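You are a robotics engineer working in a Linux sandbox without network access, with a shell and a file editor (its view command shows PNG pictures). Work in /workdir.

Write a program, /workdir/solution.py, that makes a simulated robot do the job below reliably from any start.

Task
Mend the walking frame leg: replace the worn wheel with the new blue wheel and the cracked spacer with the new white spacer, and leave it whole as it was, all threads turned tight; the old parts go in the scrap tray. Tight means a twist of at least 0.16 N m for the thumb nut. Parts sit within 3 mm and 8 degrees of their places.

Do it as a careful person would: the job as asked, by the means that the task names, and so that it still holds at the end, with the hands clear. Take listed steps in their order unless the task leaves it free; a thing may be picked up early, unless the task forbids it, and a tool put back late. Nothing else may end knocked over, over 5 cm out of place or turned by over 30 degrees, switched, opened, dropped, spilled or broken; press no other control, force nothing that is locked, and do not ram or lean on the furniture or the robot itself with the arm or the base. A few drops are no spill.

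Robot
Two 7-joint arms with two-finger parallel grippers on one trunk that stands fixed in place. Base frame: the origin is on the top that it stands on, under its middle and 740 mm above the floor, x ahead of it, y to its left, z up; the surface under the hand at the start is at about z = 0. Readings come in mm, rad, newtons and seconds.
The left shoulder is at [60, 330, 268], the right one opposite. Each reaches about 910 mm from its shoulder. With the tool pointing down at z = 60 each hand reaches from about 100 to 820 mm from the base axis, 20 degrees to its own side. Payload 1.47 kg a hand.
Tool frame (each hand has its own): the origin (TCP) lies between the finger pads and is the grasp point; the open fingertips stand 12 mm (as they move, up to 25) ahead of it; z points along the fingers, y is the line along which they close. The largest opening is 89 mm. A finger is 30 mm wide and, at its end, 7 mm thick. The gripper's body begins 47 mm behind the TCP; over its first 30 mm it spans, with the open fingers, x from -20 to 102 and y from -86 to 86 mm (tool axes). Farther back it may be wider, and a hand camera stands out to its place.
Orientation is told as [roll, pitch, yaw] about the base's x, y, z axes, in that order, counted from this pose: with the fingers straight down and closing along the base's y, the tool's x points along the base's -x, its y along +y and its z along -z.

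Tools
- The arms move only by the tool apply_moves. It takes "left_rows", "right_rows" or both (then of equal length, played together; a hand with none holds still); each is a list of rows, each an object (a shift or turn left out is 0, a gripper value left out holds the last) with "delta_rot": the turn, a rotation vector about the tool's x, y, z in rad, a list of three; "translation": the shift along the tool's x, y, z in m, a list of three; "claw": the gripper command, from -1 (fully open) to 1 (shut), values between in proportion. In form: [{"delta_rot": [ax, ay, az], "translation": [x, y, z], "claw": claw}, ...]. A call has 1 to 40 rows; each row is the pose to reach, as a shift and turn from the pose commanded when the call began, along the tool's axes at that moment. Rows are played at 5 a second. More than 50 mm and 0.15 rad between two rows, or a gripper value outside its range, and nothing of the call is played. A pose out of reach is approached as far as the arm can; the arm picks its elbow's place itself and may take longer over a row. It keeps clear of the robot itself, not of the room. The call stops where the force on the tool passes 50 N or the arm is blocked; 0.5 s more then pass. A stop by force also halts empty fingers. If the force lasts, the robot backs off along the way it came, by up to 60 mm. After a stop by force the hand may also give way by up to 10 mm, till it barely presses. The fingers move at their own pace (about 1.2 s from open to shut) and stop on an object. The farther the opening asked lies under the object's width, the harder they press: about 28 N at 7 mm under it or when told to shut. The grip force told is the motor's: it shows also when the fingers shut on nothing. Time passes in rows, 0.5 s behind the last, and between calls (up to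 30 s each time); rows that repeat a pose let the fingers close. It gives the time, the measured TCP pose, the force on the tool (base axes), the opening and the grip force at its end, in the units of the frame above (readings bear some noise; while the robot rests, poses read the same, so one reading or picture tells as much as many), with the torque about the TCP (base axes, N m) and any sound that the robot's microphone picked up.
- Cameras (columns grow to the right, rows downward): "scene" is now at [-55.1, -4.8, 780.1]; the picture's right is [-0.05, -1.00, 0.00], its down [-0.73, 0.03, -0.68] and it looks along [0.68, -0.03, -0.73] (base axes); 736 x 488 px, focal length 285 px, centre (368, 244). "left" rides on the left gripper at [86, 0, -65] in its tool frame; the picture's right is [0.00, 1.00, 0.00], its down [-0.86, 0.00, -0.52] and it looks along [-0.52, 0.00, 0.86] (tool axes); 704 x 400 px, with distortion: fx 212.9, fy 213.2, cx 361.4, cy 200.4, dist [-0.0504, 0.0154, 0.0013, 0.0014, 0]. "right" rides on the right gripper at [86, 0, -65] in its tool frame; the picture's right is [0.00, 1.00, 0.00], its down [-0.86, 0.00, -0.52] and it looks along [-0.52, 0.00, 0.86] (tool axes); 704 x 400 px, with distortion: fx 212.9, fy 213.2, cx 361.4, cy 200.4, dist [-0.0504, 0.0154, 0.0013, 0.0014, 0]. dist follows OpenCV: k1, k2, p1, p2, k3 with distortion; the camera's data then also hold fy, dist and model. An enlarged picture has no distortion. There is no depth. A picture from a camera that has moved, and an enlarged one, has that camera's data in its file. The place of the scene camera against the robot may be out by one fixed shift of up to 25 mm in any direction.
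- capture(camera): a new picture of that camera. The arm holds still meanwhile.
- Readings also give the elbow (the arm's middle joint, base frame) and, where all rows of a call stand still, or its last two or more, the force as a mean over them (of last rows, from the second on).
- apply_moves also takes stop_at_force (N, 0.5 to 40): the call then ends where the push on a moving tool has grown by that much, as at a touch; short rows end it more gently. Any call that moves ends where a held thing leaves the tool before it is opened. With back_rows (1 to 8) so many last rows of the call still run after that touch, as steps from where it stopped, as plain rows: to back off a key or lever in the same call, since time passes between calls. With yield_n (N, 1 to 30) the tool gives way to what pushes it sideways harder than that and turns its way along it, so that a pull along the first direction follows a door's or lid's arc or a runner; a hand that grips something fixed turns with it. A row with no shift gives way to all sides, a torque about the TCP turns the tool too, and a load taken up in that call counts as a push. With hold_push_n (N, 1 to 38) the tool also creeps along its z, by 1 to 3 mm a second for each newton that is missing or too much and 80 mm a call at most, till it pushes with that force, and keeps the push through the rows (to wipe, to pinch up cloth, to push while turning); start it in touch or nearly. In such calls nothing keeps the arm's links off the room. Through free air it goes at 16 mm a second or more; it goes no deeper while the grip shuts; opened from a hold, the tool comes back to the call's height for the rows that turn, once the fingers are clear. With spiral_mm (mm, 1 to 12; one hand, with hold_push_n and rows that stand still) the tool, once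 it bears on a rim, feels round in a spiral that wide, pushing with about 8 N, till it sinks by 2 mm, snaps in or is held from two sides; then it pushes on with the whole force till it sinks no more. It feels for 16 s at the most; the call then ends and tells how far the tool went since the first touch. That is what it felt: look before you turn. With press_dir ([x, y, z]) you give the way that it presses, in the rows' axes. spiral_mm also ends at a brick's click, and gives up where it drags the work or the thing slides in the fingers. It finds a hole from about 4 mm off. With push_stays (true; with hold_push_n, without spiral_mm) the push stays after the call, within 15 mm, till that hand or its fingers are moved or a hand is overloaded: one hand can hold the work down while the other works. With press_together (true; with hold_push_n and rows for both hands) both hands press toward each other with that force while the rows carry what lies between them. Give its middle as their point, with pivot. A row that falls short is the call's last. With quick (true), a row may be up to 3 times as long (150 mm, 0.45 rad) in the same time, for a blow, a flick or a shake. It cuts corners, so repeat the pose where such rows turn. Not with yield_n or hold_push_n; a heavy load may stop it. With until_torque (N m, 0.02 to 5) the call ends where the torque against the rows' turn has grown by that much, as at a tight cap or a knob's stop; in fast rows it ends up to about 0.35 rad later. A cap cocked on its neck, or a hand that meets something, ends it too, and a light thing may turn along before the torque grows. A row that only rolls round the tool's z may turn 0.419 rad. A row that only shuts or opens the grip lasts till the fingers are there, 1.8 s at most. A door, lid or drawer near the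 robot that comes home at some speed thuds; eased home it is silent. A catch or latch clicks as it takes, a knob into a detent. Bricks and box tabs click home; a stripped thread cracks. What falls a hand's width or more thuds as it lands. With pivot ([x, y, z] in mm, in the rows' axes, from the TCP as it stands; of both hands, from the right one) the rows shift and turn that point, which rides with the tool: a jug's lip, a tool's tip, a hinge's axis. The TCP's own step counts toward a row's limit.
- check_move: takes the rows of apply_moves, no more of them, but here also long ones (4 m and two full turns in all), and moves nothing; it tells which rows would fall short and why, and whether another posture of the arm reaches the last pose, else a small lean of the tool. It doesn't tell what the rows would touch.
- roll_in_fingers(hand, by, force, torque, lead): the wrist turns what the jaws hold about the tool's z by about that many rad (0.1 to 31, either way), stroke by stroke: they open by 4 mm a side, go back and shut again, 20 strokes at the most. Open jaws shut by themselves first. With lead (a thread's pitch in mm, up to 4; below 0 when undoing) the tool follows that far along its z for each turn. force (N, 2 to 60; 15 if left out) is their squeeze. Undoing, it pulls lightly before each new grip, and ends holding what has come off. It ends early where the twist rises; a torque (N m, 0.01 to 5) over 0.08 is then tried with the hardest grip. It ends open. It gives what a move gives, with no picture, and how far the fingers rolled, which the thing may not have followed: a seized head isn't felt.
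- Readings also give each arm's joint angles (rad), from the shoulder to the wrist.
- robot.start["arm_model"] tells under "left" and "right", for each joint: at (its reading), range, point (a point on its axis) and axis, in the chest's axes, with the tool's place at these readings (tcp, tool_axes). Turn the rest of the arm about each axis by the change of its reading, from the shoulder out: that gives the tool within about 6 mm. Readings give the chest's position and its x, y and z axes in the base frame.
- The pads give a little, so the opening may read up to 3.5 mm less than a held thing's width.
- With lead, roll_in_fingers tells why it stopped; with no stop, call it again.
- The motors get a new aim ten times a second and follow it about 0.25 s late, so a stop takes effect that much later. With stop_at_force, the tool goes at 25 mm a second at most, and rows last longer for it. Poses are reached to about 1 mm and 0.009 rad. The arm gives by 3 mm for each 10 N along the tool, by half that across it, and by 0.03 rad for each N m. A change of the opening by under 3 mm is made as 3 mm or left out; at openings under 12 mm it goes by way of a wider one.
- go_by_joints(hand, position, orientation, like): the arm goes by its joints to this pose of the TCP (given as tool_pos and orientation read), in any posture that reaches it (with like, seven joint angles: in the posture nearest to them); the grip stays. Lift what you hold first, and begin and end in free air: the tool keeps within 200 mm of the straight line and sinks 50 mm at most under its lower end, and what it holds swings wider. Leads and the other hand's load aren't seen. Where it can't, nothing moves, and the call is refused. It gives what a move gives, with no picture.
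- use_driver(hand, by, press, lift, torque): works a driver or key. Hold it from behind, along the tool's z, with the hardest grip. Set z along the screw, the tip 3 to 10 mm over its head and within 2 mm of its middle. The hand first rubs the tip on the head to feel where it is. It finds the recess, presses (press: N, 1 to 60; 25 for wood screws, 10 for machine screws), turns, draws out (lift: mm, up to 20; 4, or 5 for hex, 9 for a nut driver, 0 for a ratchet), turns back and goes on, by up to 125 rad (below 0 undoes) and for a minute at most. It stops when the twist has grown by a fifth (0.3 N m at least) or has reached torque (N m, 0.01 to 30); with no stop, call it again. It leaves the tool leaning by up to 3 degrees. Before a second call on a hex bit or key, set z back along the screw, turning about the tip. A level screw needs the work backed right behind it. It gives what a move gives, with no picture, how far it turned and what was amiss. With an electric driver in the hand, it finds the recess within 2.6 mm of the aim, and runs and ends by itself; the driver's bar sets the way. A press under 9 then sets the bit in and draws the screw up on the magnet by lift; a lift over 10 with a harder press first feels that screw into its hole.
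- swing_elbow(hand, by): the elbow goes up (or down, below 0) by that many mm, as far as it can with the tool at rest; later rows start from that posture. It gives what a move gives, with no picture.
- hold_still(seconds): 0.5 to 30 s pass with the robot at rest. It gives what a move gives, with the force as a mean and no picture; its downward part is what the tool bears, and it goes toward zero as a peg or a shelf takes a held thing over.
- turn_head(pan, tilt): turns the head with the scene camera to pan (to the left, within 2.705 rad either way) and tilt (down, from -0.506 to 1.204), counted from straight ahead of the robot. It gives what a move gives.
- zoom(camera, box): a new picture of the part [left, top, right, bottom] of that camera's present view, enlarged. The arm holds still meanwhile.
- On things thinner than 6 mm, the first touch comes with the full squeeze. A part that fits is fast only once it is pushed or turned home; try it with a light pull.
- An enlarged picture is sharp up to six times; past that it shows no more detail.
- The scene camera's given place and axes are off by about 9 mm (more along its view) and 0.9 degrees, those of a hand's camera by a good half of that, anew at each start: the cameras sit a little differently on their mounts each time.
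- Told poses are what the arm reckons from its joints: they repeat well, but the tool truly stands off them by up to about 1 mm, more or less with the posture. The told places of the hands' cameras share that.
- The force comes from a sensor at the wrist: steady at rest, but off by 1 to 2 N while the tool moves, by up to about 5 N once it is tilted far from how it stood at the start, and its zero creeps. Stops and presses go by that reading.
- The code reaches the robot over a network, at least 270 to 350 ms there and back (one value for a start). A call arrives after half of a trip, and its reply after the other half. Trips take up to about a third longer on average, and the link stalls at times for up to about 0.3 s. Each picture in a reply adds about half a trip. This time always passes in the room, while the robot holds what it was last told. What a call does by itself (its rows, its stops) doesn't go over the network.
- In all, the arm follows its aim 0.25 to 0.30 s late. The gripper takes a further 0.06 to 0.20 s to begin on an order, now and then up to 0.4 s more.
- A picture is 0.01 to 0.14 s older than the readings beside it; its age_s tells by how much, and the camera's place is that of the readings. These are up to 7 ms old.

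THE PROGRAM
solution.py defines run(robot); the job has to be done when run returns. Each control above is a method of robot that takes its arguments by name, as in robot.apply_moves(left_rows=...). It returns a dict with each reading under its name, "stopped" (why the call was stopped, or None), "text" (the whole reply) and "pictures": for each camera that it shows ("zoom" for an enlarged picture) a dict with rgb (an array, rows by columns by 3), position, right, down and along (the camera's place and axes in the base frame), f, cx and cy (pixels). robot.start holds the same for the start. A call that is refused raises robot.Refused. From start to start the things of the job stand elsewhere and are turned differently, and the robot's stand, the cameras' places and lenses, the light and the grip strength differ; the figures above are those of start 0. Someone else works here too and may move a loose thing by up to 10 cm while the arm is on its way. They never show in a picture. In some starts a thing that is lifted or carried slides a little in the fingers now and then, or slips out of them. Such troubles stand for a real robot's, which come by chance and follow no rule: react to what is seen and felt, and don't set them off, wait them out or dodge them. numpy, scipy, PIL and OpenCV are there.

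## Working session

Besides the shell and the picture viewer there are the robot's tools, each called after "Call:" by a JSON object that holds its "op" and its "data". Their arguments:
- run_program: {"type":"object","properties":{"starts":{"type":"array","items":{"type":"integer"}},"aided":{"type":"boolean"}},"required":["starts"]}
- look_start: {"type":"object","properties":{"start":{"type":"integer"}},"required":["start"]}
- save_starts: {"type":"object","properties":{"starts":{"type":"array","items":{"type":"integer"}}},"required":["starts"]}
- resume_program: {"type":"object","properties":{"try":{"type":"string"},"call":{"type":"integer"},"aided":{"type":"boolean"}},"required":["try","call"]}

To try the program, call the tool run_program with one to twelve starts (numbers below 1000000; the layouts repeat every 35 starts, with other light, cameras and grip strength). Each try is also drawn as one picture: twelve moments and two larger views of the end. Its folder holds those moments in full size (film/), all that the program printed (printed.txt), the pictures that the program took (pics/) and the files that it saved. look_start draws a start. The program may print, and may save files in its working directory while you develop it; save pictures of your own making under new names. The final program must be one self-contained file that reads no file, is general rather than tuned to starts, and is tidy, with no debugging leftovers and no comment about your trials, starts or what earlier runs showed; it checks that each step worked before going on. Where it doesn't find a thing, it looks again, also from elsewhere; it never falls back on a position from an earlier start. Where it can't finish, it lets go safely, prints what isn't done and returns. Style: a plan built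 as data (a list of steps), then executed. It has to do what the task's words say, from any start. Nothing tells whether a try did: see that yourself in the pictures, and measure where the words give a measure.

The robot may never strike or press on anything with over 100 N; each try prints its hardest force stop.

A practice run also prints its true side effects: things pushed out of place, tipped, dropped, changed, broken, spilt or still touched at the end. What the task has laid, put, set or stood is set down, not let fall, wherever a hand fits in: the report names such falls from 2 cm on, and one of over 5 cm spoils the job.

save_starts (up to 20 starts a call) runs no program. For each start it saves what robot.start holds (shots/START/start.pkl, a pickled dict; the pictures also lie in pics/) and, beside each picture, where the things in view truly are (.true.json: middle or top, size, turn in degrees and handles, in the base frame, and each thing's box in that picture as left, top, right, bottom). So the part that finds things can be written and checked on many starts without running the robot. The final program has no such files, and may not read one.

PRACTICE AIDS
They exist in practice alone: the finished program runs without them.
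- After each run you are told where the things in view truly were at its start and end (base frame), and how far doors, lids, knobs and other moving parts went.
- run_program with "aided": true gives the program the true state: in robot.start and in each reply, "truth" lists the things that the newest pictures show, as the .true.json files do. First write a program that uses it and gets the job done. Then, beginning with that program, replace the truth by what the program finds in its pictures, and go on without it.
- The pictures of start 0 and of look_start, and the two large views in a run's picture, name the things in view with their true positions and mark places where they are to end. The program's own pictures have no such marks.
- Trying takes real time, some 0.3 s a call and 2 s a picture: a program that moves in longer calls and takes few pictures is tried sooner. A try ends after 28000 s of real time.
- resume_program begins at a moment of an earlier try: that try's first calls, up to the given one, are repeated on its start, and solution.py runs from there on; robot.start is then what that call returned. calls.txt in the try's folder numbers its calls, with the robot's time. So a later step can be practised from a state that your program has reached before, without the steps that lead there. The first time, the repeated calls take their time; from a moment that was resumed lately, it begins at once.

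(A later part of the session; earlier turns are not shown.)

Call:
{"op": "run_program", "data": {"starts": [124,125,126,127,128,129,130,131,132,133,134,135]}}

```text
start 124: the program ran to its end; ended at 836 s after 193 calls; force stops 0; side effects: none; picture: runs/043_start124/film.png
truly, at the start (base frame, mm): white spacer middle [497.0, -36.0, 8.0], turned -148.0 degrees; blue wheel middle [627.0, 142.0, 19.0], turned -90.0 degrees; thumb nut middle [590.0, -10.0, 124.0], turned 90.0 degrees; end cap middle [590.0, -10.0, 144.0], turned 90.0 degrees; worn wheel middle [590.0, -10.0, 87.0], turned 90.0 degrees; scrap tray top [693.0, -372.0, 4.0], turned 76.0 degrees; leaflet middle [326.0, 8.0, 133.0], turned 91.0 degrees
truly, at the end (base frame, mm): white spacer middle [590.0, -10.0, 60.0], turned -127.0 degrees; blue wheel middle [590.0, -10.0, 87.0], turned -42.0 degrees; steel collar middle [590.0, -10.0, 111.0], turned 150.0 degrees; thumb nut middle [590.0, -10.0, 124.0], turned 61.0 degrees; end cap middle [590.0, -10.0, 144.0], turned 93.0 degrees; worn wheel middle [688.0, -405.0, 23.0], turned 87.0 degrees; cracked spacer middle [710.0, -314.0, 12.0], turned 61.0 degrees; scrap tray top [693.0, -372.0, 4.0], turned 76.0 degrees
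done: look over the bench
done: find the blue wheel
done: find the white spacer
done: see that the scrap tray is free
done: pull off the end cap
done: unscrew the thumb nut
done: lift off the steel collar
done: lift off the worn wheel
done: lift off the cracked spacer
done: gather what has strayed
done: gather the scrap
done: fit the white spacer
done: fit the blue wheel
done: refit the steel collar
done: screw the thumb nut on tight
done: press the end cap on
done: leave the worn wheel in the scrap tray
done: leave the cracked spacer in the scrap tray
done: leave the scrap tray in its place
done: take the hands clear

start 125: the program ran to its end; ended at 861 s after 223 calls; force stops 0; side effects: none; picture: runs/043_start125/film.png
truly, at the start (base frame, mm): white spacer middle [542.0, 209.0, 8.0], turned 33.0 degrees; blue wheel middle [506.0, 80.0, 19.0], turned -103.0 degrees; thumb nut middle [590.0, -10.0, 124.0], turned 90.0 degrees; end cap middle [590.0, -10.0, 144.0], turned 90.0 degrees; worn wheel middle [590.0, -10.0, 87.0], turned 90.0 degrees; cracked spacer middle [590.0, -10.0, 60.0], turned 90.0 degrees; scrap tray top [706.0, -340.0, 4.0], turned 73.0 degrees; leaflet middle [321.0, -10.0, 133.0], turned 90.0 degrees
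truly, at the end (base frame, mm): white spacer middle [590.0, -10.0, 60.0], turned 37.0 degrees; blue wheel middle [590.0, -10.0, 87.0], turned -107.0 degrees; steel collar middle [590.0, -10.0, 111.0], turned 121.0 degrees; thumb nut middle [590.0, -10.0, 124.0], turned 95.0 degrees; end cap middle [590.0, -10.0, 144.0], turned 89.0 degrees; worn wheel middle [714.0, -315.0, 23.0], turned 83.0 degrees; cracked spacer middle [691.0, -399.0, 12.0], turned 48.0 degrees; scrap tray top [706.0, -340.0, 4.0], turned 73.0 degrees
done: look over the bench
done: find the blue wheel
done: find the white spacer
done: see that the scrap tray is free
done: pull off the end cap
done: unscrew the thumb nut
done: lift off the steel collar
done: lift off the worn wheel
done: lift off the cracked spacer
done: gather what has strayed
done: gather the scrap
done: fit the white spacer
done: fit the blue wheel
done: refit the steel collar
done: screw the thumb nut on tight
done: press the end cap on
done: leave the worn wheel in the scrap tray
done: leave the cracked spacer in the scrap tray
done: leave the scrap tray in its place
done: take the hands clear

start 126: the program ran to its end; ended at 829 s after 204 calls; force stops 0; side effects: none; picture: runs/043_start126/film.png
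truly, at the start (base frame, mm): white spacer middle [615.0, -32.0, 8.0], turned 142.0 degrees; blue wheel middle [794.0, -15.0, 19.0], turned 57.0 degrees; steel collar middle [640.0, -110.0, 111.0], turned 90.0 degrees; thumb nut middle [640.0, -110.0, 124.0], turned 90.0 degrees; end cap middle [640.0, -110.0, 144.0], turned 90.0 degrees; worn wheel middle [640.0, -110.0, 87.0], turned 90.0 degrees; cracked spacer middle [640.0, -110.0, 60.0], turned 90.0 degrees; scrap tray top [741.0, -411.0, 4.0], turned 61.0 degrees; leaflet middle [402.0, -137.0, 133.0], turned 95.0 degrees
truly, at the end (base frame, mm): white spacer middle [640.0, -110.0, 60.0], turned 146.0 degrees; blue wheel middle [640.0, -110.0, 87.0], turned 100.0 degrees; steel collar middle [640.0, -110.0, 111.0], turned 88.0 degrees; thumb nut middle [640.0, -110.0, 124.0], turned 96.0 degrees; end cap middle [640.0, -110.0, 144.0], turned 92.0 degrees; worn wheel middle [730.0, -440.0, 23.0], turned 83.0 degrees; cracked spacer middle [744.0, -341.0, 12.0], turned 79.0 degrees; scrap tray top [741.0, -411.0, 4.0], turned 61.0 degrees
done: look over the bench
done: find the blue wheel
done: find the white spacer
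done: see that the scrap tray is free
done: pull off the end cap
done: unscrew the thumb nut
done: lift off the steel collar
done: lift off the worn wheel
done: lift off the cracked spacer
done: gather what has strayed
done: gather the scrap
done: fit the white spacer
done: fit the blue wheel
done: refit the steel collar
done: screw the thumb nut on tight
done: press the end cap on
done: leave the worn wheel in the scrap tray
done: leave the cracked spacer in the scrap tray
done: leave the scrap tray in its place
done: take the hands clear

start 127: the program ran to its end; ended at 877 s after 218 calls; force stops 0; side effects: none; picture: runs/043_start127/film.png
truly, at the start (base frame, mm): white spacer middle [558.0, 111.0, 8.0], turned -117.0 degrees; blue wheel middle [735.0, 136.0, 19.0], turned -4.0 degrees; thumb nut middle [590.0, 40.0, 124.0], turned 90.0 degrees; end cap middle [590.0, 40.0, 144.0], turned 90.0 degrees; worn wheel middle [590.0, 40.0, 87.0], turned 90.0 degrees; cracked spacer middle [590.0, 40.0, 60.0], turned 90.0 degrees; scrap tray top [689.0, -326.0, 4.0], turned 70.0 degrees; leaflet middle [384.0, -14.0, 133.0], turned 96.0 degrees
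truly, at the end (base frame, mm): white spacer middle [590.0, 40.0, 60.0], turned -130.0 degrees; blue wheel middle [590.0, 40.0, 87.0], turned -7.0 degrees; steel collar middle [590.0, 40.0, 111.0], turned 82.0 degrees; thumb nut middle [590.0, 40.0, 124.0], turned 91.0 degrees; end cap middle [590.0, 40.0, 144.0], turned 95.0 degrees; worn wheel middle [676.0, -360.0, 23.0], turned 98.0 degrees; cracked spacer middle [709.0, -269.0, 12.0], turned -105.0 degrees; scrap tray top [689.0, -326.0, 4.0], turned 70.0 degrees
done: look over the bench
done: find the blue wheel
done: find the white spacer
done: see that the scrap tray is free
done: pull off the end cap
done: unscrew the thumb nut
done: lift off the steel collar
done: lift off the worn wheel
done: lift off the cracked spacer
done: gather what has strayed
done: gather the scrap
done: fit the white spacer
done: fit the blue wheel
done: refit the steel collar
done: screw the thumb nut on tight
done: press the end cap on
done: leave the worn wheel in the scrap tray
done: leave the cracked spacer in the scrap tray
done: leave the scrap tray in its place
done: take the hands clear

start 128: the program ran to its end; ended at 935 s after 266 calls; force stops 0; side effects: none; picture: runs/043_start128/film.png
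truly, at the start (base frame, mm): white spacer middle [631.0, 425.0, 8.0], turned -55.0 degrees; blue wheel middle [493.0, 401.0, 19.0], turned 32.0 degrees; thumb nut middle [540.0, 90.0, 124.0], turned 90.0 degrees; end cap middle [540.0, 90.0, 144.0], turned 90.0 degrees; worn wheel middle [540.0, 90.0, 87.0], turned 90.0 degrees; scrap tray top [674.0, -257.0, 4.0], turned 112.0 degrees; leaflet middle [281.0, 0.0, 133.0], turned 91.0 degrees
truly, at the end (base frame, mm): white spacer middle [540.0, 90.0, 60.0], turned -95.0 degrees; blue wheel middle [540.0, 90.0, 87.0], turned 30.0 degrees; steel collar middle [540.0, 90.0, 111.0], turned 85.0 degrees; thumb nut middle [540.0, 90.0, 124.0], turned 94.0 degrees; end cap middle [540.0, 90.0, 144.0], turned 119.0 degrees; worn wheel middle [666.0, -228.0, 23.0], turned 92.0 degrees; cracked spacer middle [700.0, -316.0, 12.0], turned 62.0 degrees; scrap tray top [674.0, -257.0, 4.0], turned 112.0 degrees; yarn peg middle [510.0, -660.0, 69.0], turned 90.0 degrees
done: look over the bench
done: find the blue wheel
done: find the white spacer
done: see that the scrap tray is free
done: pull off the end cap
done: unscrew the thumb nut
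done: lift off the steel collar
done: lift off the worn wheel
done: lift off the cracked spacer
done: gather what has strayed
done: gather the scrap
  the white spacer slipped out of the fingers
done: fit the white spacer
done: fit the blue wheel
done: refit the steel collar
done: screw the thumb nut on tight
done: press the end cap on
done: leave the worn wheel in the scrap tray
done: leave the cracked spacer in the scrap tray
done: leave the scrap tray in its place
done: take the hands clear

start 129: the program ran to its end; ended at 860 s after 224 calls; force stops 0; side effects: none; picture: runs/043_start129/film.png
truly, at the start (base frame, mm): white spacer middle [701.0, -13.0, 8.0], turned 96.0 degrees; blue wheel middle [730.0, 252.0, 19.0], turned -69.0 degrees; thumb nut middle [590.0, 40.0, 124.0], turned 90.0 degrees; end cap middle [590.0, 40.0, 144.0], turned 90.0 degrees; worn wheel middle [590.0, 40.0, 87.0], turned 90.0 degrees; cracked spacer middle [590.0, 40.0, 60.0], turned 90.0 degrees; scrap tray top [712.0, -314.0, 4.0], turned 112.0 degrees; leaflet middle [377.0, 34.0, 133.0], turned 78.0 degrees
truly, at the end (base frame, mm): blue wheel middle [590.0, 40.0, 87.0], turned -68.0 degrees; steel collar middle [590.0, 40.0, 111.0], turned 82.0 degrees; thumb nut middle [590.0, 40.0, 124.0], turned -83.0 degrees; end cap middle [590.0, 40.0, 144.0], turned 165.0 degrees; worn wheel middle [701.0, -289.0, 23.0], turned 93.0 degrees; cracked spacer middle [699.0, -387.0, 12.0], turned 38.0 degrees; scrap tray top [712.0, -314.0, 4.0], turned 112.0 degrees
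done: look over the bench
done: find the blue wheel
done: find the white spacer
done: see that the scrap tray is free
done: pull off the end cap
done: unscrew the thumb nut
done: lift off the steel collar
done: lift off the worn wheel
done: lift off the cracked spacer
done: gather what has strayed
done: gather the scrap
done: fit the white spacer
done: fit the blue wheel
done: refit the steel collar
done: screw the thumb nut on tight
done: press the end cap on
done: leave the worn wheel in the scrap tray
done: leave the cracked spacer in the scrap tray
done: leave the scrap tray in its place
done: take the hands clear

start 130: the program ran to its end; ended at 879 s after 241 calls; force stops 0; side effects: none; picture: runs/043_start130/film.png
truly, at the start (base frame, mm): white spacer middle [513.0, 360.0, 8.0], turned 121.0 degrees; blue wheel middle [570.0, 232.0, 19.0], turned 43.0 degrees; steel collar middle [590.0, 40.0, 111.0], turned 90.0 degrees; thumb nut middle [590.0, 40.0, 124.0], turned 90.0 degrees; end cap middle [590.0, 40.0, 144.0], turned 90.0 degrees; worn wheel middle [590.0, 40.0, 87.0], turned 90.0 degrees; scrap tray top [754.0, -285.0, 4.0], turned 92.0 degrees; leaflet middle [321.0, 40.0, 133.0], turned 90.0 degrees
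truly, at the end (base frame, mm): white spacer middle [590.0, 40.0, 60.0], turned 134.0 degrees; blue wheel middle [590.0, 40.0, 87.0], turned 48.0 degrees; steel collar middle [590.0, 40.0, 111.0], turned -150.0 degrees; thumb nut middle [590.0, 40.0, 124.0], turned -105.0 degrees; end cap middle [590.0, 40.0, 144.0], turned 145.0 degrees; worn wheel middle [754.0, -321.0, 23.0], turned 68.0 degrees; cracked spacer middle [753.0, -224.0, 12.0], turned 75.0 degrees; scrap tray top [754.0, -285.0, 4.0], turned 92.0 degrees
done: look over the bench
done: find the blue wheel
done: find the white spacer
done: see that the scrap tray is free
done: pull off the end cap
done: unscrew the thumb nut
done: lift off the steel collar
done: lift off the worn wheel
done: lift off the cracked spacer
done: gather what has strayed
done: gather the scrap
done: fit the white spacer
done: fit the blue wheel
done: refit the steel collar
  the fingers missed the thumb nut
  the thumb nut is not as it was
done: screw the thumb nut on tight
done: press the end cap on
done: leave the worn wheel in the scrap tray
done: leave the cracked spacer in the scrap tray
done: leave the scrap tray in its place
done: take the hands clear

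start 131: the program ran to its end; ended at 870 s after 223 calls; force stops 0; side effects: none; picture: runs/043_start131/film.png
truly, at the start (base frame, mm): white spacer middle [468.0, 46.0, 8.0], turned -44.0 degrees; blue wheel middle [723.0, 196.0, 19.0], turned 83.0 degrees; steel collar middle [590.0, -60.0, 111.0], turned 90.0 degrees; thumb nut middle [590.0, -60.0, 124.0], turned 90.0 degrees; end cap middle [590.0, -60.0, 144.0], turned 90.0 degrees; worn wheel middle [590.0, -60.0, 87.0], turned 90.0 degrees; cracked spacer middle [590.0, -60.0, 60.0], turned 90.0 degrees; scrap tray top [718.0, -397.0, 4.0], turned 86.0 degrees; leaflet middle [329.0, -20.0, 133.0], turned 90.0 degrees
truly, at the end (base frame, mm): white spacer middle [590.0, -60.0, 60.0], turned -78.0 degrees; blue wheel middle [590.0, -60.0, 87.0], turned 105.0 degrees; steel collar middle [590.0, -60.0, 111.0], turned 130.0 degrees; thumb nut middle [590.0, -60.0, 124.0], turned -86.0 degrees; end cap middle [590.0, -60.0, 144.0], turned 138.0 degrees; worn wheel middle [719.0, -431.0, 23.0], turned 103.0 degrees; cracked spacer middle [724.0, -336.0, 12.0], turned 75.0 degrees; scrap tray top [718.0, -397.0, 4.0], turned 86.0 degrees
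done: look over the bench
done: find the blue wheel
done: find the white spacer
done: see that the scrap tray is free
done: pull off the end cap
done: unscrew the thumb nut
done: lift off the steel collar
done: lift off the worn wheel
done: lift off the cracked spacer
done: gather what has strayed
done: gather the scrap
done: fit the white spacer
  the fingers missed the blue wheel
  the blue wheel is not as it was
done: fit the blue wheel
done: refit the steel collar
done: screw the thumb nut on tight
done: press the end cap on
done: leave the worn wheel in the scrap tray
done: leave the cracked spacer in the scrap tray
done: leave the scrap tray in its place
done: take the hands clear

start 132: the program ran to its end; ended at 927 s after 252 calls; force stops 0; side effects: none; picture: runs/043_start132/film.png
truly, at the start (base frame, mm): white spacer middle [722.0, 66.0, 8.0], turned -17.0 degrees; blue wheel middle [420.0, 364.0, 19.0], turned 20.0 degrees; steel collar middle [590.0, 140.0, 111.0], turned 90.0 degrees; thumb nut middle [590.0, 140.0, 124.0], turned 90.0 degrees; end cap middle [590.0, 140.0, 144.0], turned 90.0 degrees; worn wheel middle [590.0, 140.0, 87.0], turned 90.0 degrees; scrap tray top [704.0, -219.0, 4.0], turned 121.0 degrees; leaflet middle [387.0, 32.0, 133.0], turned 86.0 degrees
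truly, at the end (base frame, mm): white spacer middle [590.0, 140.0, 60.0], turned -27.0 degrees; blue wheel middle [590.0, 140.0, 87.0], turned 19.0 degrees; steel collar middle [590.0, 140.0, 111.0], turned 81.0 degrees; thumb nut middle [590.0, 140.0, 124.0], turned 93.0 degrees; end cap middle [590.0, 140.0, 144.0], turned 116.0 degrees; worn wheel middle [722.0, -250.0, 23.0], turned 112.0 degrees; cracked spacer middle [674.0, -165.0, 12.0], turned -91.0 degrees; scrap tray top [704.0, -219.0, 4.0], turned 121.0 degrees
done: look over the bench
done: find the blue wheel
done: find the white spacer
done: see that the scrap tray is free
done: pull off the end cap
done: unscrew the thumb nut
done: lift off the steel collar
done: lift off the worn wheel
done: lift off the cracked spacer
done: gather what has strayed
done: gather the scrap
done: fit the white spacer
done: fit the blue wheel
  the steel collar slipped out of the fingers
done: refit the steel collar
done: screw the thumb nut on tight
done: press the end cap on
done: leave the worn wheel in the scrap tray
done: leave the cracked spacer in the scrap tray
done: leave the scrap tray in its place
done: take the hands clear

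start 133: the program ran to its end; ended at 845 s after 218 calls; force stops 0; side effects: none; picture: runs/043_start133/film.png
truly, at the start (base frame, mm): white spacer middle [809.0, -1.0, 8.0], turned -9.0 degrees; blue wheel middle [597.0, 137.0, 19.0], turned -107.0 degrees; thumb nut middle [590.0, -60.0, 124.0], turned 90.0 degrees; end cap middle [590.0, -60.0, 144.0], turned 90.0 degrees; worn wheel middle [590.0, -60.0, 87.0], turned 90.0 degrees; scrap tray top [735.0, -281.0, 4.0], turned 88.0 degrees; leaflet middle [368.0, -67.0, 133.0], turned 101.0 degrees
truly, at the end (base frame, mm): white spacer middle [590.0, -60.0, 60.0], turned -72.0 degrees; blue wheel middle [590.0, -60.0, 87.0], turned -8.0 degrees; steel collar middle [590.0, -61.0, 111.0], turned 97.0 degrees; thumb nut middle [590.0, -60.0, 124.0], turned -106.0 degrees; end cap middle [590.0, -60.0, 144.0], turned 173.0 degrees; worn wheel middle [735.0, -314.0, 23.0], turned 99.0 degrees; cracked spacer middle [737.0, -221.0, 12.0], turned 89.0 degrees; scrap tray top [735.0, -281.0, 4.0], turned 88.0 degrees
done: look over the bench
done: find the blue wheel
done: find the white spacer
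done: see that the scrap tray is free
done: pull off the end cap
done: unscrew the thumb nut
done: lift off the steel collar
done: lift off the worn wheel
done: lift off the cracked spacer
done: gather what has strayed
done: gather the scrap
done: fit the white spacer
done: fit the blue wheel
done: refit the steel collar
done: screw the thumb nut on tight
done: press the end cap on
done: leave the worn wheel in the scrap tray
done: leave the cracked spacer in the scrap tray
done: leave the scrap tray in its place
done: take the hands clear

start 134: the program ran to its end; ended at 879 s after 227 calls; force stops 0; side effects: none; picture: runs/043_start134/film.png
truly, at the start (base frame, mm): white spacer middle [676.0, 129.0, 8.0], turned -158.0 degrees; blue wheel middle [673.0, 272.0, 19.0], turned 135.0 degrees; thumb nut middle [540.0, 90.0, 124.0], turned 90.0 degrees; end cap middle [540.0, 90.0, 144.0], turned 90.0 degrees; worn wheel middle [540.0, 90.0, 87.0], turned 90.0 degrees; cracked spacer middle [540.0, 90.0, 60.0], turned 90.0 degrees; scrap tray top [695.0, -179.0, 4.0], turned 85.0 degrees; leaflet middle [358.0, 20.0, 133.0], turned 76.0 degrees
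truly, at the end (base frame, mm): white spacer middle [540.0, 90.0, 60.0], turned -121.0 degrees; blue wheel middle [540.0, 90.0, 87.0], turned 137.0 degrees; steel collar middle [540.0, 90.0, 111.0], turned 84.0 degrees; thumb nut middle [540.0, 90.0, 124.0], turned 89.0 degrees; end cap middle [540.0, 90.0, 144.0], turned 111.0 degrees; worn wheel middle [697.0, -150.0, 23.0], turned 88.0 degrees; cracked spacer middle [689.0, -242.0, 12.0], turned 45.0 degrees; scrap tray top [695.0, -179.0, 4.0], turned 85.0 degrees; yarn peg middle [510.0, -660.0, 69.0], turned 90.0 degrees
done: look over the bench
done: find the blue wheel
done: find the white spacer
done: see that the scrap tray is free
done: pull off the end cap
done: unscrew the thumb nut
done: lift off the steel collar
done: lift off the worn wheel
done: lift off the cracked spacer
done: gather what has strayed
done: gather the scrap
done: fit the white spacer
done: fit the blue wheel
done: refit the steel collar
done: screw the thumb nut on tight
done: press the end cap on
done: leave the worn wheel in the scrap tray
done: leave the cracked spacer in the scrap tray
done: leave the scrap tray in its place
done: take the hands clear

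start 135: the program ran to its end; ended at 880 s after 248 calls; force stops 0; side effects: none; picture: runs/043_start135/film.png
truly, at the start (base frame, mm): blue wheel middle [658.0, 303.0, 19.0], turned -99.0 degrees; steel collar middle [540.0, 90.0, 111.0], turned 90.0 degrees; thumb nut middle [540.0, 90.0, 124.0], turned 90.0 degrees; end cap middle [540.0, 90.0, 144.0], turned 90.0 degrees; worn wheel middle [540.0, 90.0, 87.0], turned 90.0 degrees; cracked spacer middle [540.0, 90.0, 60.0], turned 90.0 degrees; scrap tray top [648.0, -267.0, 4.0], turned 111.0 degrees; leaflet middle [301.0, 1.0, 133.0], turned 94.0 degrees
truly, at the end (base frame, mm): blue wheel middle [540.0, 90.0, 87.0], turned -99.0 degrees; steel collar middle [540.0, 90.0, 111.0], turned 85.0 degrees; thumb nut middle [540.0, 90.0, 124.0], turned 96.0 degrees; end cap middle [540.0, 90.0, 144.0], turned 179.0 degrees; worn wheel middle [638.0, -242.0, 23.0], turned 92.0 degrees; cracked spacer middle [672.0, -323.0, 12.0], turned 73.0 degrees; scrap tray top [648.0, -267.0, 4.0], turned 111.0 degrees; yarn peg middle [510.0, -660.0, 69.0], turned 90.0 degrees
done: look over the bench
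done: find the blue wheel
done: find the white spacer
done: see that the scrap tray is free
done: pull off the end cap
done: unscrew the thumb nut
done: lift off the steel collar
done: lift off the worn wheel
done: lift off the cracked spacer
done: gather what has strayed
done: gather the scrap
done: fit the white spacer
done: fit the blue wheel
done: refit the steel collar
done: screw the thumb nut on tight
done: press the end cap on
done: leave the worn wheel in the scrap tray
done: leave the cracked spacer in the scrap tray
done: leave the scrap tray in its place
done: take the hands clear
```

```bash
cd /workdir && cmp solution.py dev/candidate_v43.py && echo same && wc -l solution.py && ls runs | tail -15 && ls runs/043_start129 runs/043_start129/film
```

```text
same
2044 solution.py
040_start116
041_start116
042_start116
043_start124
043_start125
043_start126
043_start127
043_start128
043_start129
043_start130
043_start131
043_start132
043_start133
043_start134
043_start135
runs/043_start129:
calls.txt
film
film.png
pics
printed.txt
solution.py

runs/043_start129/film:
00_0s.png
01_17s.png
02_45s.png
03_63s.png
04_84s.png
05_106s.png
06_312s.png
07_368s.png
08_436s.png
09_516s.png
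10_708s.png
11_860s.png
```

View /workdir/runs/043_start129/film.png

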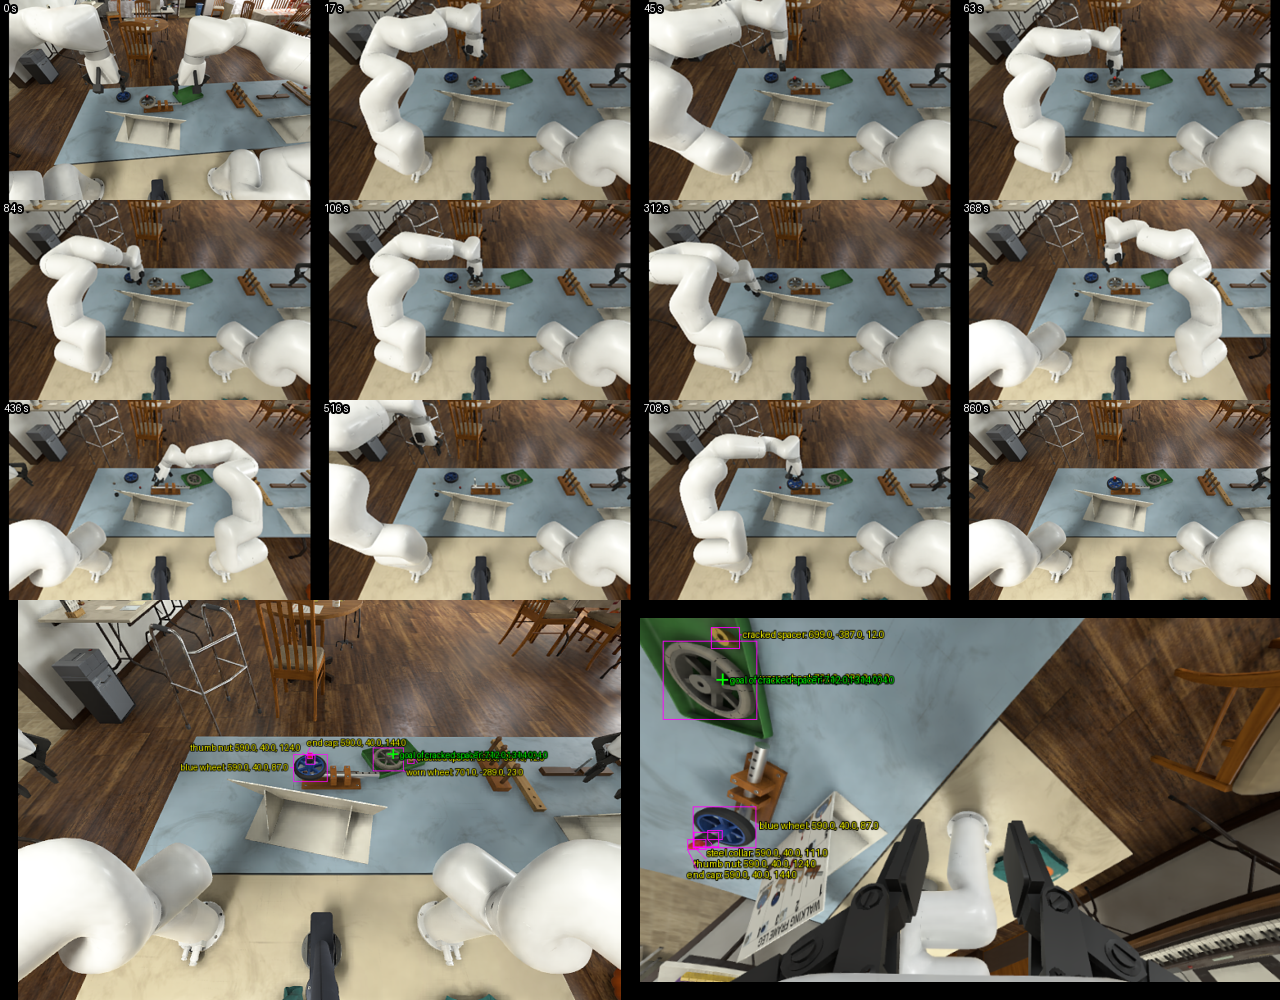

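View /workdir/runs/043_start135/film.png

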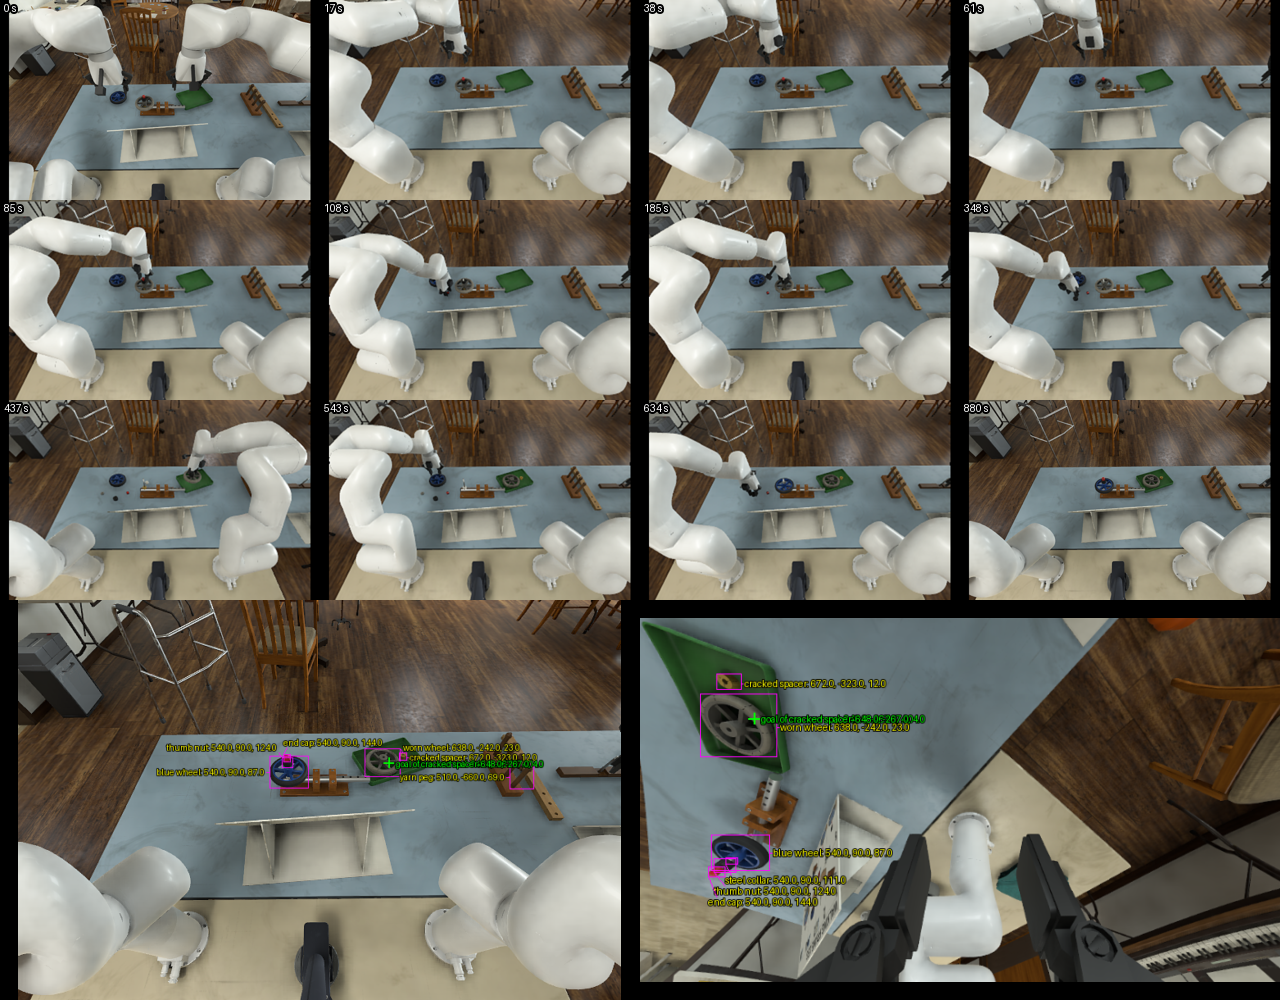

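Call:
{"op": "run_program", "data": {"starts": [149]}}

```text
start 149: the program ran to its end; ended at 936 s after 254 calls; force stops 0; side effects: none; picture: runs/044_start149/film.png
truly, at the start (base frame, mm): white spacer middle [801.0, 188.0, 8.0], turned -138.0 degrees; blue wheel middle [625.0, 322.0, 19.0], turned 22.0 degrees; thumb nut middle [590.0, 90.0, 124.0], turned 90.0 degrees; end cap middle [590.0, 90.0, 144.0], turned 90.0 degrees; worn wheel middle [590.0, 90.0, 87.0], turned 90.0 degrees; scrap tray top [759.0, -141.0, 4.0], turned 94.0 degrees
truly, at the end (base frame, mm): white spacer middle [590.0, 89.0, 60.0], turned 174.0 degrees; blue wheel middle [590.0, 90.0, 87.0], turned 21.0 degrees; steel collar middle [590.0, 90.0, 111.0], turned 54.0 degrees; thumb nut middle [590.0, 90.0, 124.0], turned -170.0 degrees; end cap middle [590.0, 90.0, 144.0], turned 21.0 degrees; worn wheel middle [736.0, -68.0, 23.0], turned 11.0 degrees; cracked spacer middle [737.0, -142.0, 15.0], turned 109.0 degrees; scrap tray top [732.0, -118.0, 4.0], turned 88.0 degrees
done: look over the bench
done: find the blue wheel
done: find the white spacer
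done: see that the scrap tray is free
done: pull off the end cap
done: unscrew the thumb nut
done: lift off the steel collar
done: lift off the worn wheel
  the cracked spacer slipped out of the fingers
done: lift off the cracked spacer
done: gather what has strayed
done: gather the scrap
done: fit the white spacer
done: fit the blue wheel
done: refit the steel collar
done: screw the thumb nut on tight
done: press the end cap on
done: leave the worn wheel in the scrap tray
done: leave the cracked spacer in the scrap tray
done: leave the scrap tray in its place
done: take the hands clear
```

View /workdir/runs/033_start111/film.png

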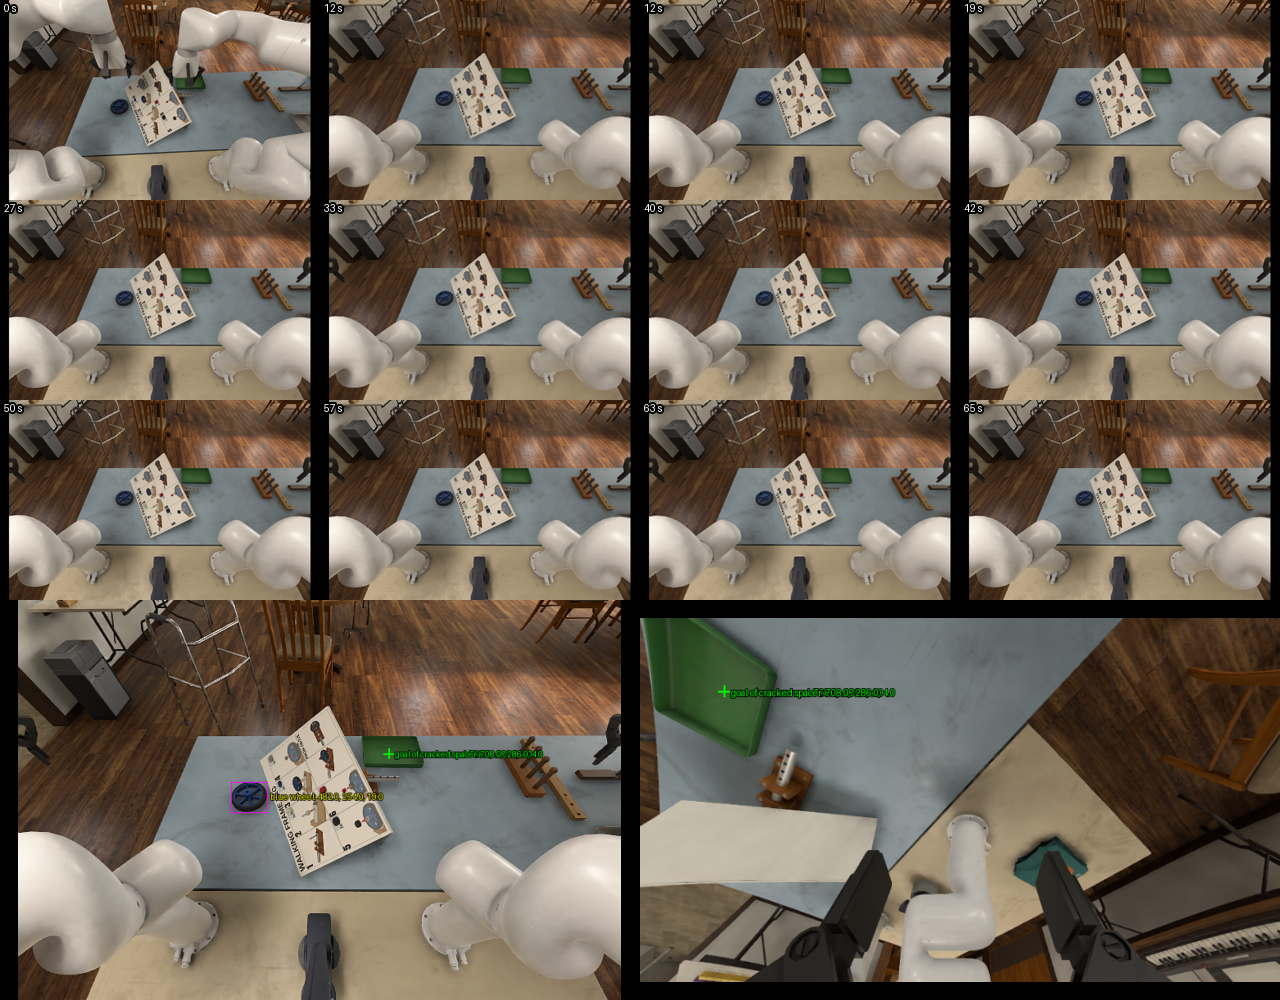

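View /workdir/runs/038_start120/film.png

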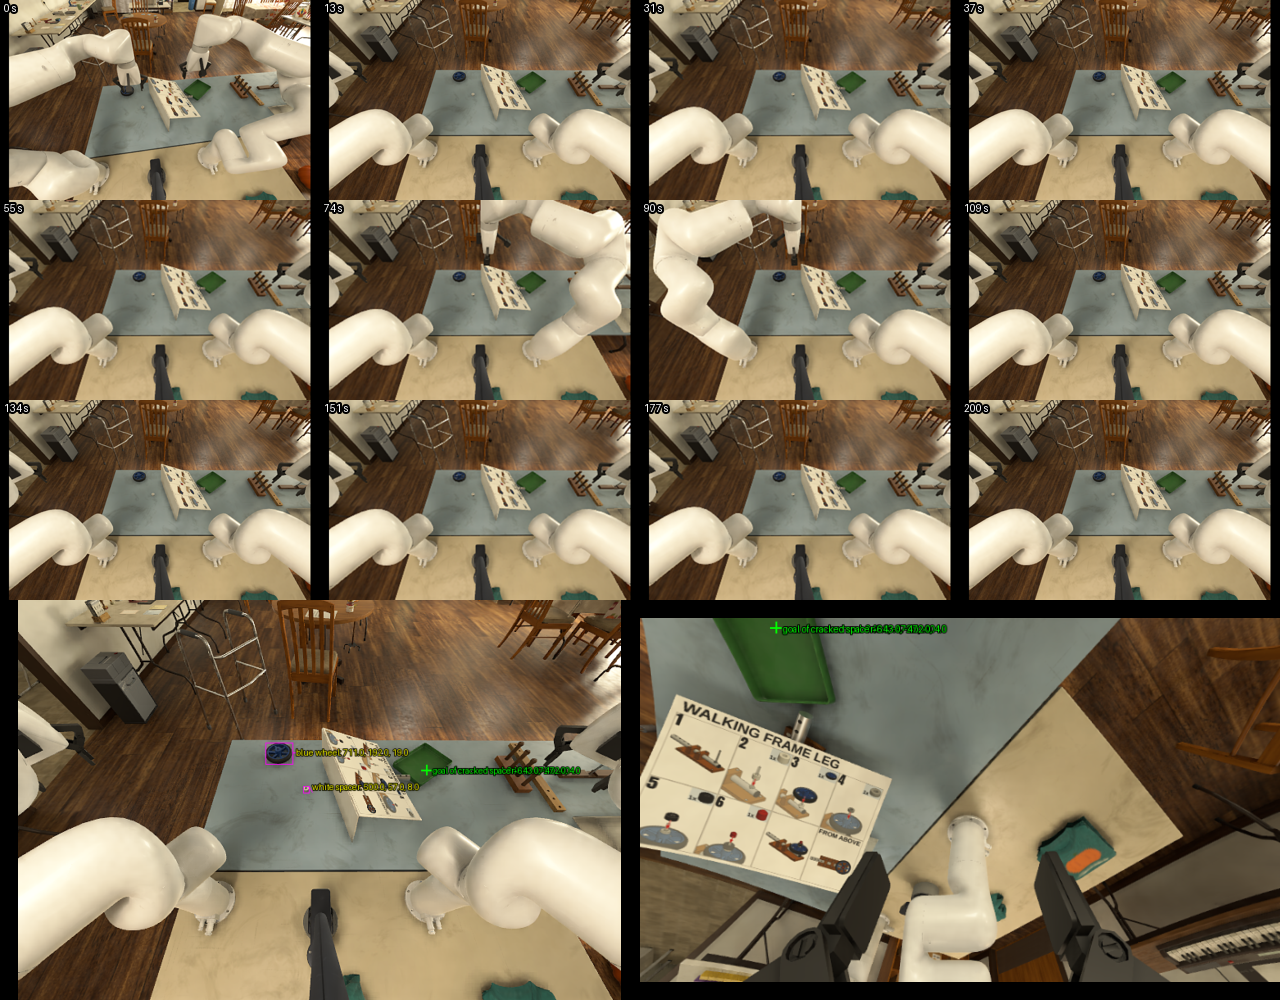

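View /workdir/runs/044_start149/film.png

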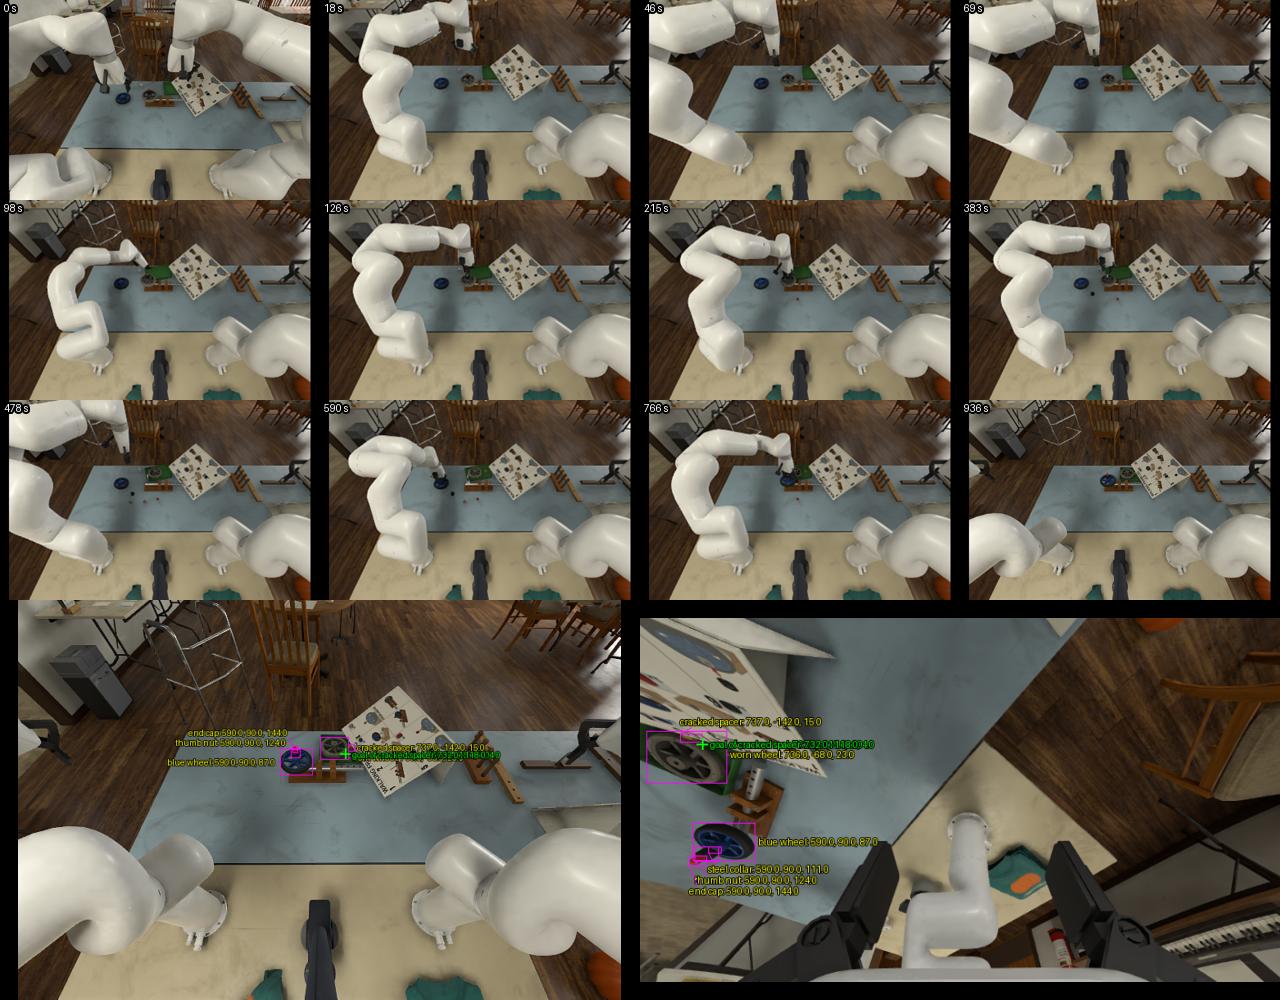

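```bash
cd /workdir && ls && ls dev | tr '\n' ' ' | cut -c1-3000; echo; ls runs | tr '\n' ' '; echo; wc -l src/*; for s in 6 15 41 50 76 85 111 120; do ls -d runs/*_start$s 2>/dev/null; done; cat runs/038_start120/printed.txt | head -30
```

```text
build.py
dev
m.png
m2.png
m3.png
mont.py
pics
r1.txt
r2.txt
runs
shots
solution.py
src
src_v25
src_v27
src_v31
src_v32
src_v33
src_v35
src_v36
src_v37
src_v38
src_v43
start0
t.py
t2.py
tab.py
aid.py an.py c1.pkl candidate_v38.py candidate_v43.py cases.py collect.py data.py drop.py drops.py e1.py e2.py e3.py e4.py e5.py e6.py e7.py e8.py ed.py eval1.pkl eval1.py eval5.py fallback_v33.py hem.py hem2.py kin.py leaf.json lib.py log.py lost.py mounts.pkl mounts2.pkl plan2.py plan_test.py reg.py resc.py resc2.py rooms.py short.py show1.py show2.py surv.py tent.py tl.sh turn.py vlog.py worlds.pkl worlds_old.pkl x1.py 

002_start1 004_start6 005_start1 005_start6 006_start17 007_start17 008_start17 009_start17 010_start17 011_start17 012_start17 013_start17 014_start17 016_start17 017_start17 018_start17 019_start17 020_start0 020_start13 020_start3 021_start1 021_start10 021_start11 021_start12 021_start14 021_start16 021_start2 021_start3 021_start4 021_start5 021_start7 021_start8 022_start0 022_start1 022_start10 022_start11 022_start2 022_start3 022_start4 022_start5 022_start6 022_start7 022_start8 022_start9 023_start12 023_start13 023_start14 023_start16 023_start17 023_start18 023_start19 023_start20 023_start21 023_start22 023_start23 024_start24 024_start25 024_start26 024_start27 024_start29 024_start30 024_start31 024_start32 024_start33 024_start34 024_start63 025_start0 025_start1 025_start11 025_start13 025_start16 025_start2 025_start4 025_start8 026_start0 026_start1 026_start10 026_start11 026_start12 026_start13 026_start14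 026_start17 026_start2 026_start3 026_start5 026_start7 027_start10 027_start11 027_start12 027_start13 027_start14 027_start16 027_start24 027_start27 027_start3 027_start4 027_start63 027_start7 028_start17 028_start18 028_start19 028_start20 028_start21 028_start22 028_start23 028_start25 028_start26 028_start29 028_start31 028_start33 029_start15 029_start6 030_start15 031_start0 031_start1 031_start17 031_start18 031_start19 031_start2 031_start20 031_start21 031_start22 031_start23 031_start5 031_start8 032_start0 032_start17 032_start18 032_start20 032_start21 032_start22 032_start24 032_start26 032_start30 032_start32 032_start34 032_start8 033_start100 033_start101 033_start102 033_start103 033_start104 033_start105 033_start106 033_start107 033_start108 033_start109 033_start110 033_start111 034_start15 034_start6 035_start10 035_start11 035_start12 035_start13 035_start14 035_start16 035_start2 035_start3 035_start4 035_start44 035_start7 035_start9 036_start1 036_start19 036_start2 036_start23 036_start25 036_start27 036_start29 036_start44 036_start5 036_start7 036_start79 036_start9 037_start11 037_start13 037_start19 037_start2 037_start23 037_start24 037_start29 037_start44 037_start5 037_start79 037_start8 037_start9 038_start112 038_start113 038_start114 038_start115 038_start116 038_start117 038_start118 038_start119 038_start120 038_start121 038_start122 038_start123 039_start116 040_start116 041_start116 042_start116 043_start124 043_start125 043_start126 043_start127 043_start128 043_start129 043_start130 043_start131 043_start132 043_start133 043_start134 043_start135 044_start149 
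   498 src/a_geometry.py
   282 src/b_choice.py
    84 src/c_picture.py
   266 src/d1_vision.py
   117 src/d2_scene.py
   189 src/e_arm.py
   608 src/f_job.py
  2044 total
runs/004_start6
runs/005_start6
runs/022_start6
runs/029_start6
runs/034_start6
runs/029_start15
runs/030_start15
runs/034_start15
runs/033_start111
runs/038_start120
  the leg is not in sight
  the leg is not in sight
  the leg is not in sight
  the leg is not in sight
  the leg is not in sight
  the leg is not in sight
  the leg is not in sight
  the leg is not in sight
not done: look over the bench; find the blue wheel; find the white spacer; see that the scrap tray is free; pull off the end cap; unscrew the thumb nut; lift off the steel collar; lift off the worn wheel; lift off the cracked spacer; gather what has strayed; gather the scrap; fit the white spacer; fit the blue wheel; refit the steel collar; screw the thumb nut on tight; press the end cap on; leave the worn wheel in the scrap tray; leave the cracked spacer in the scrap tray; leave the scrap tray in its place; take the hands clear
```

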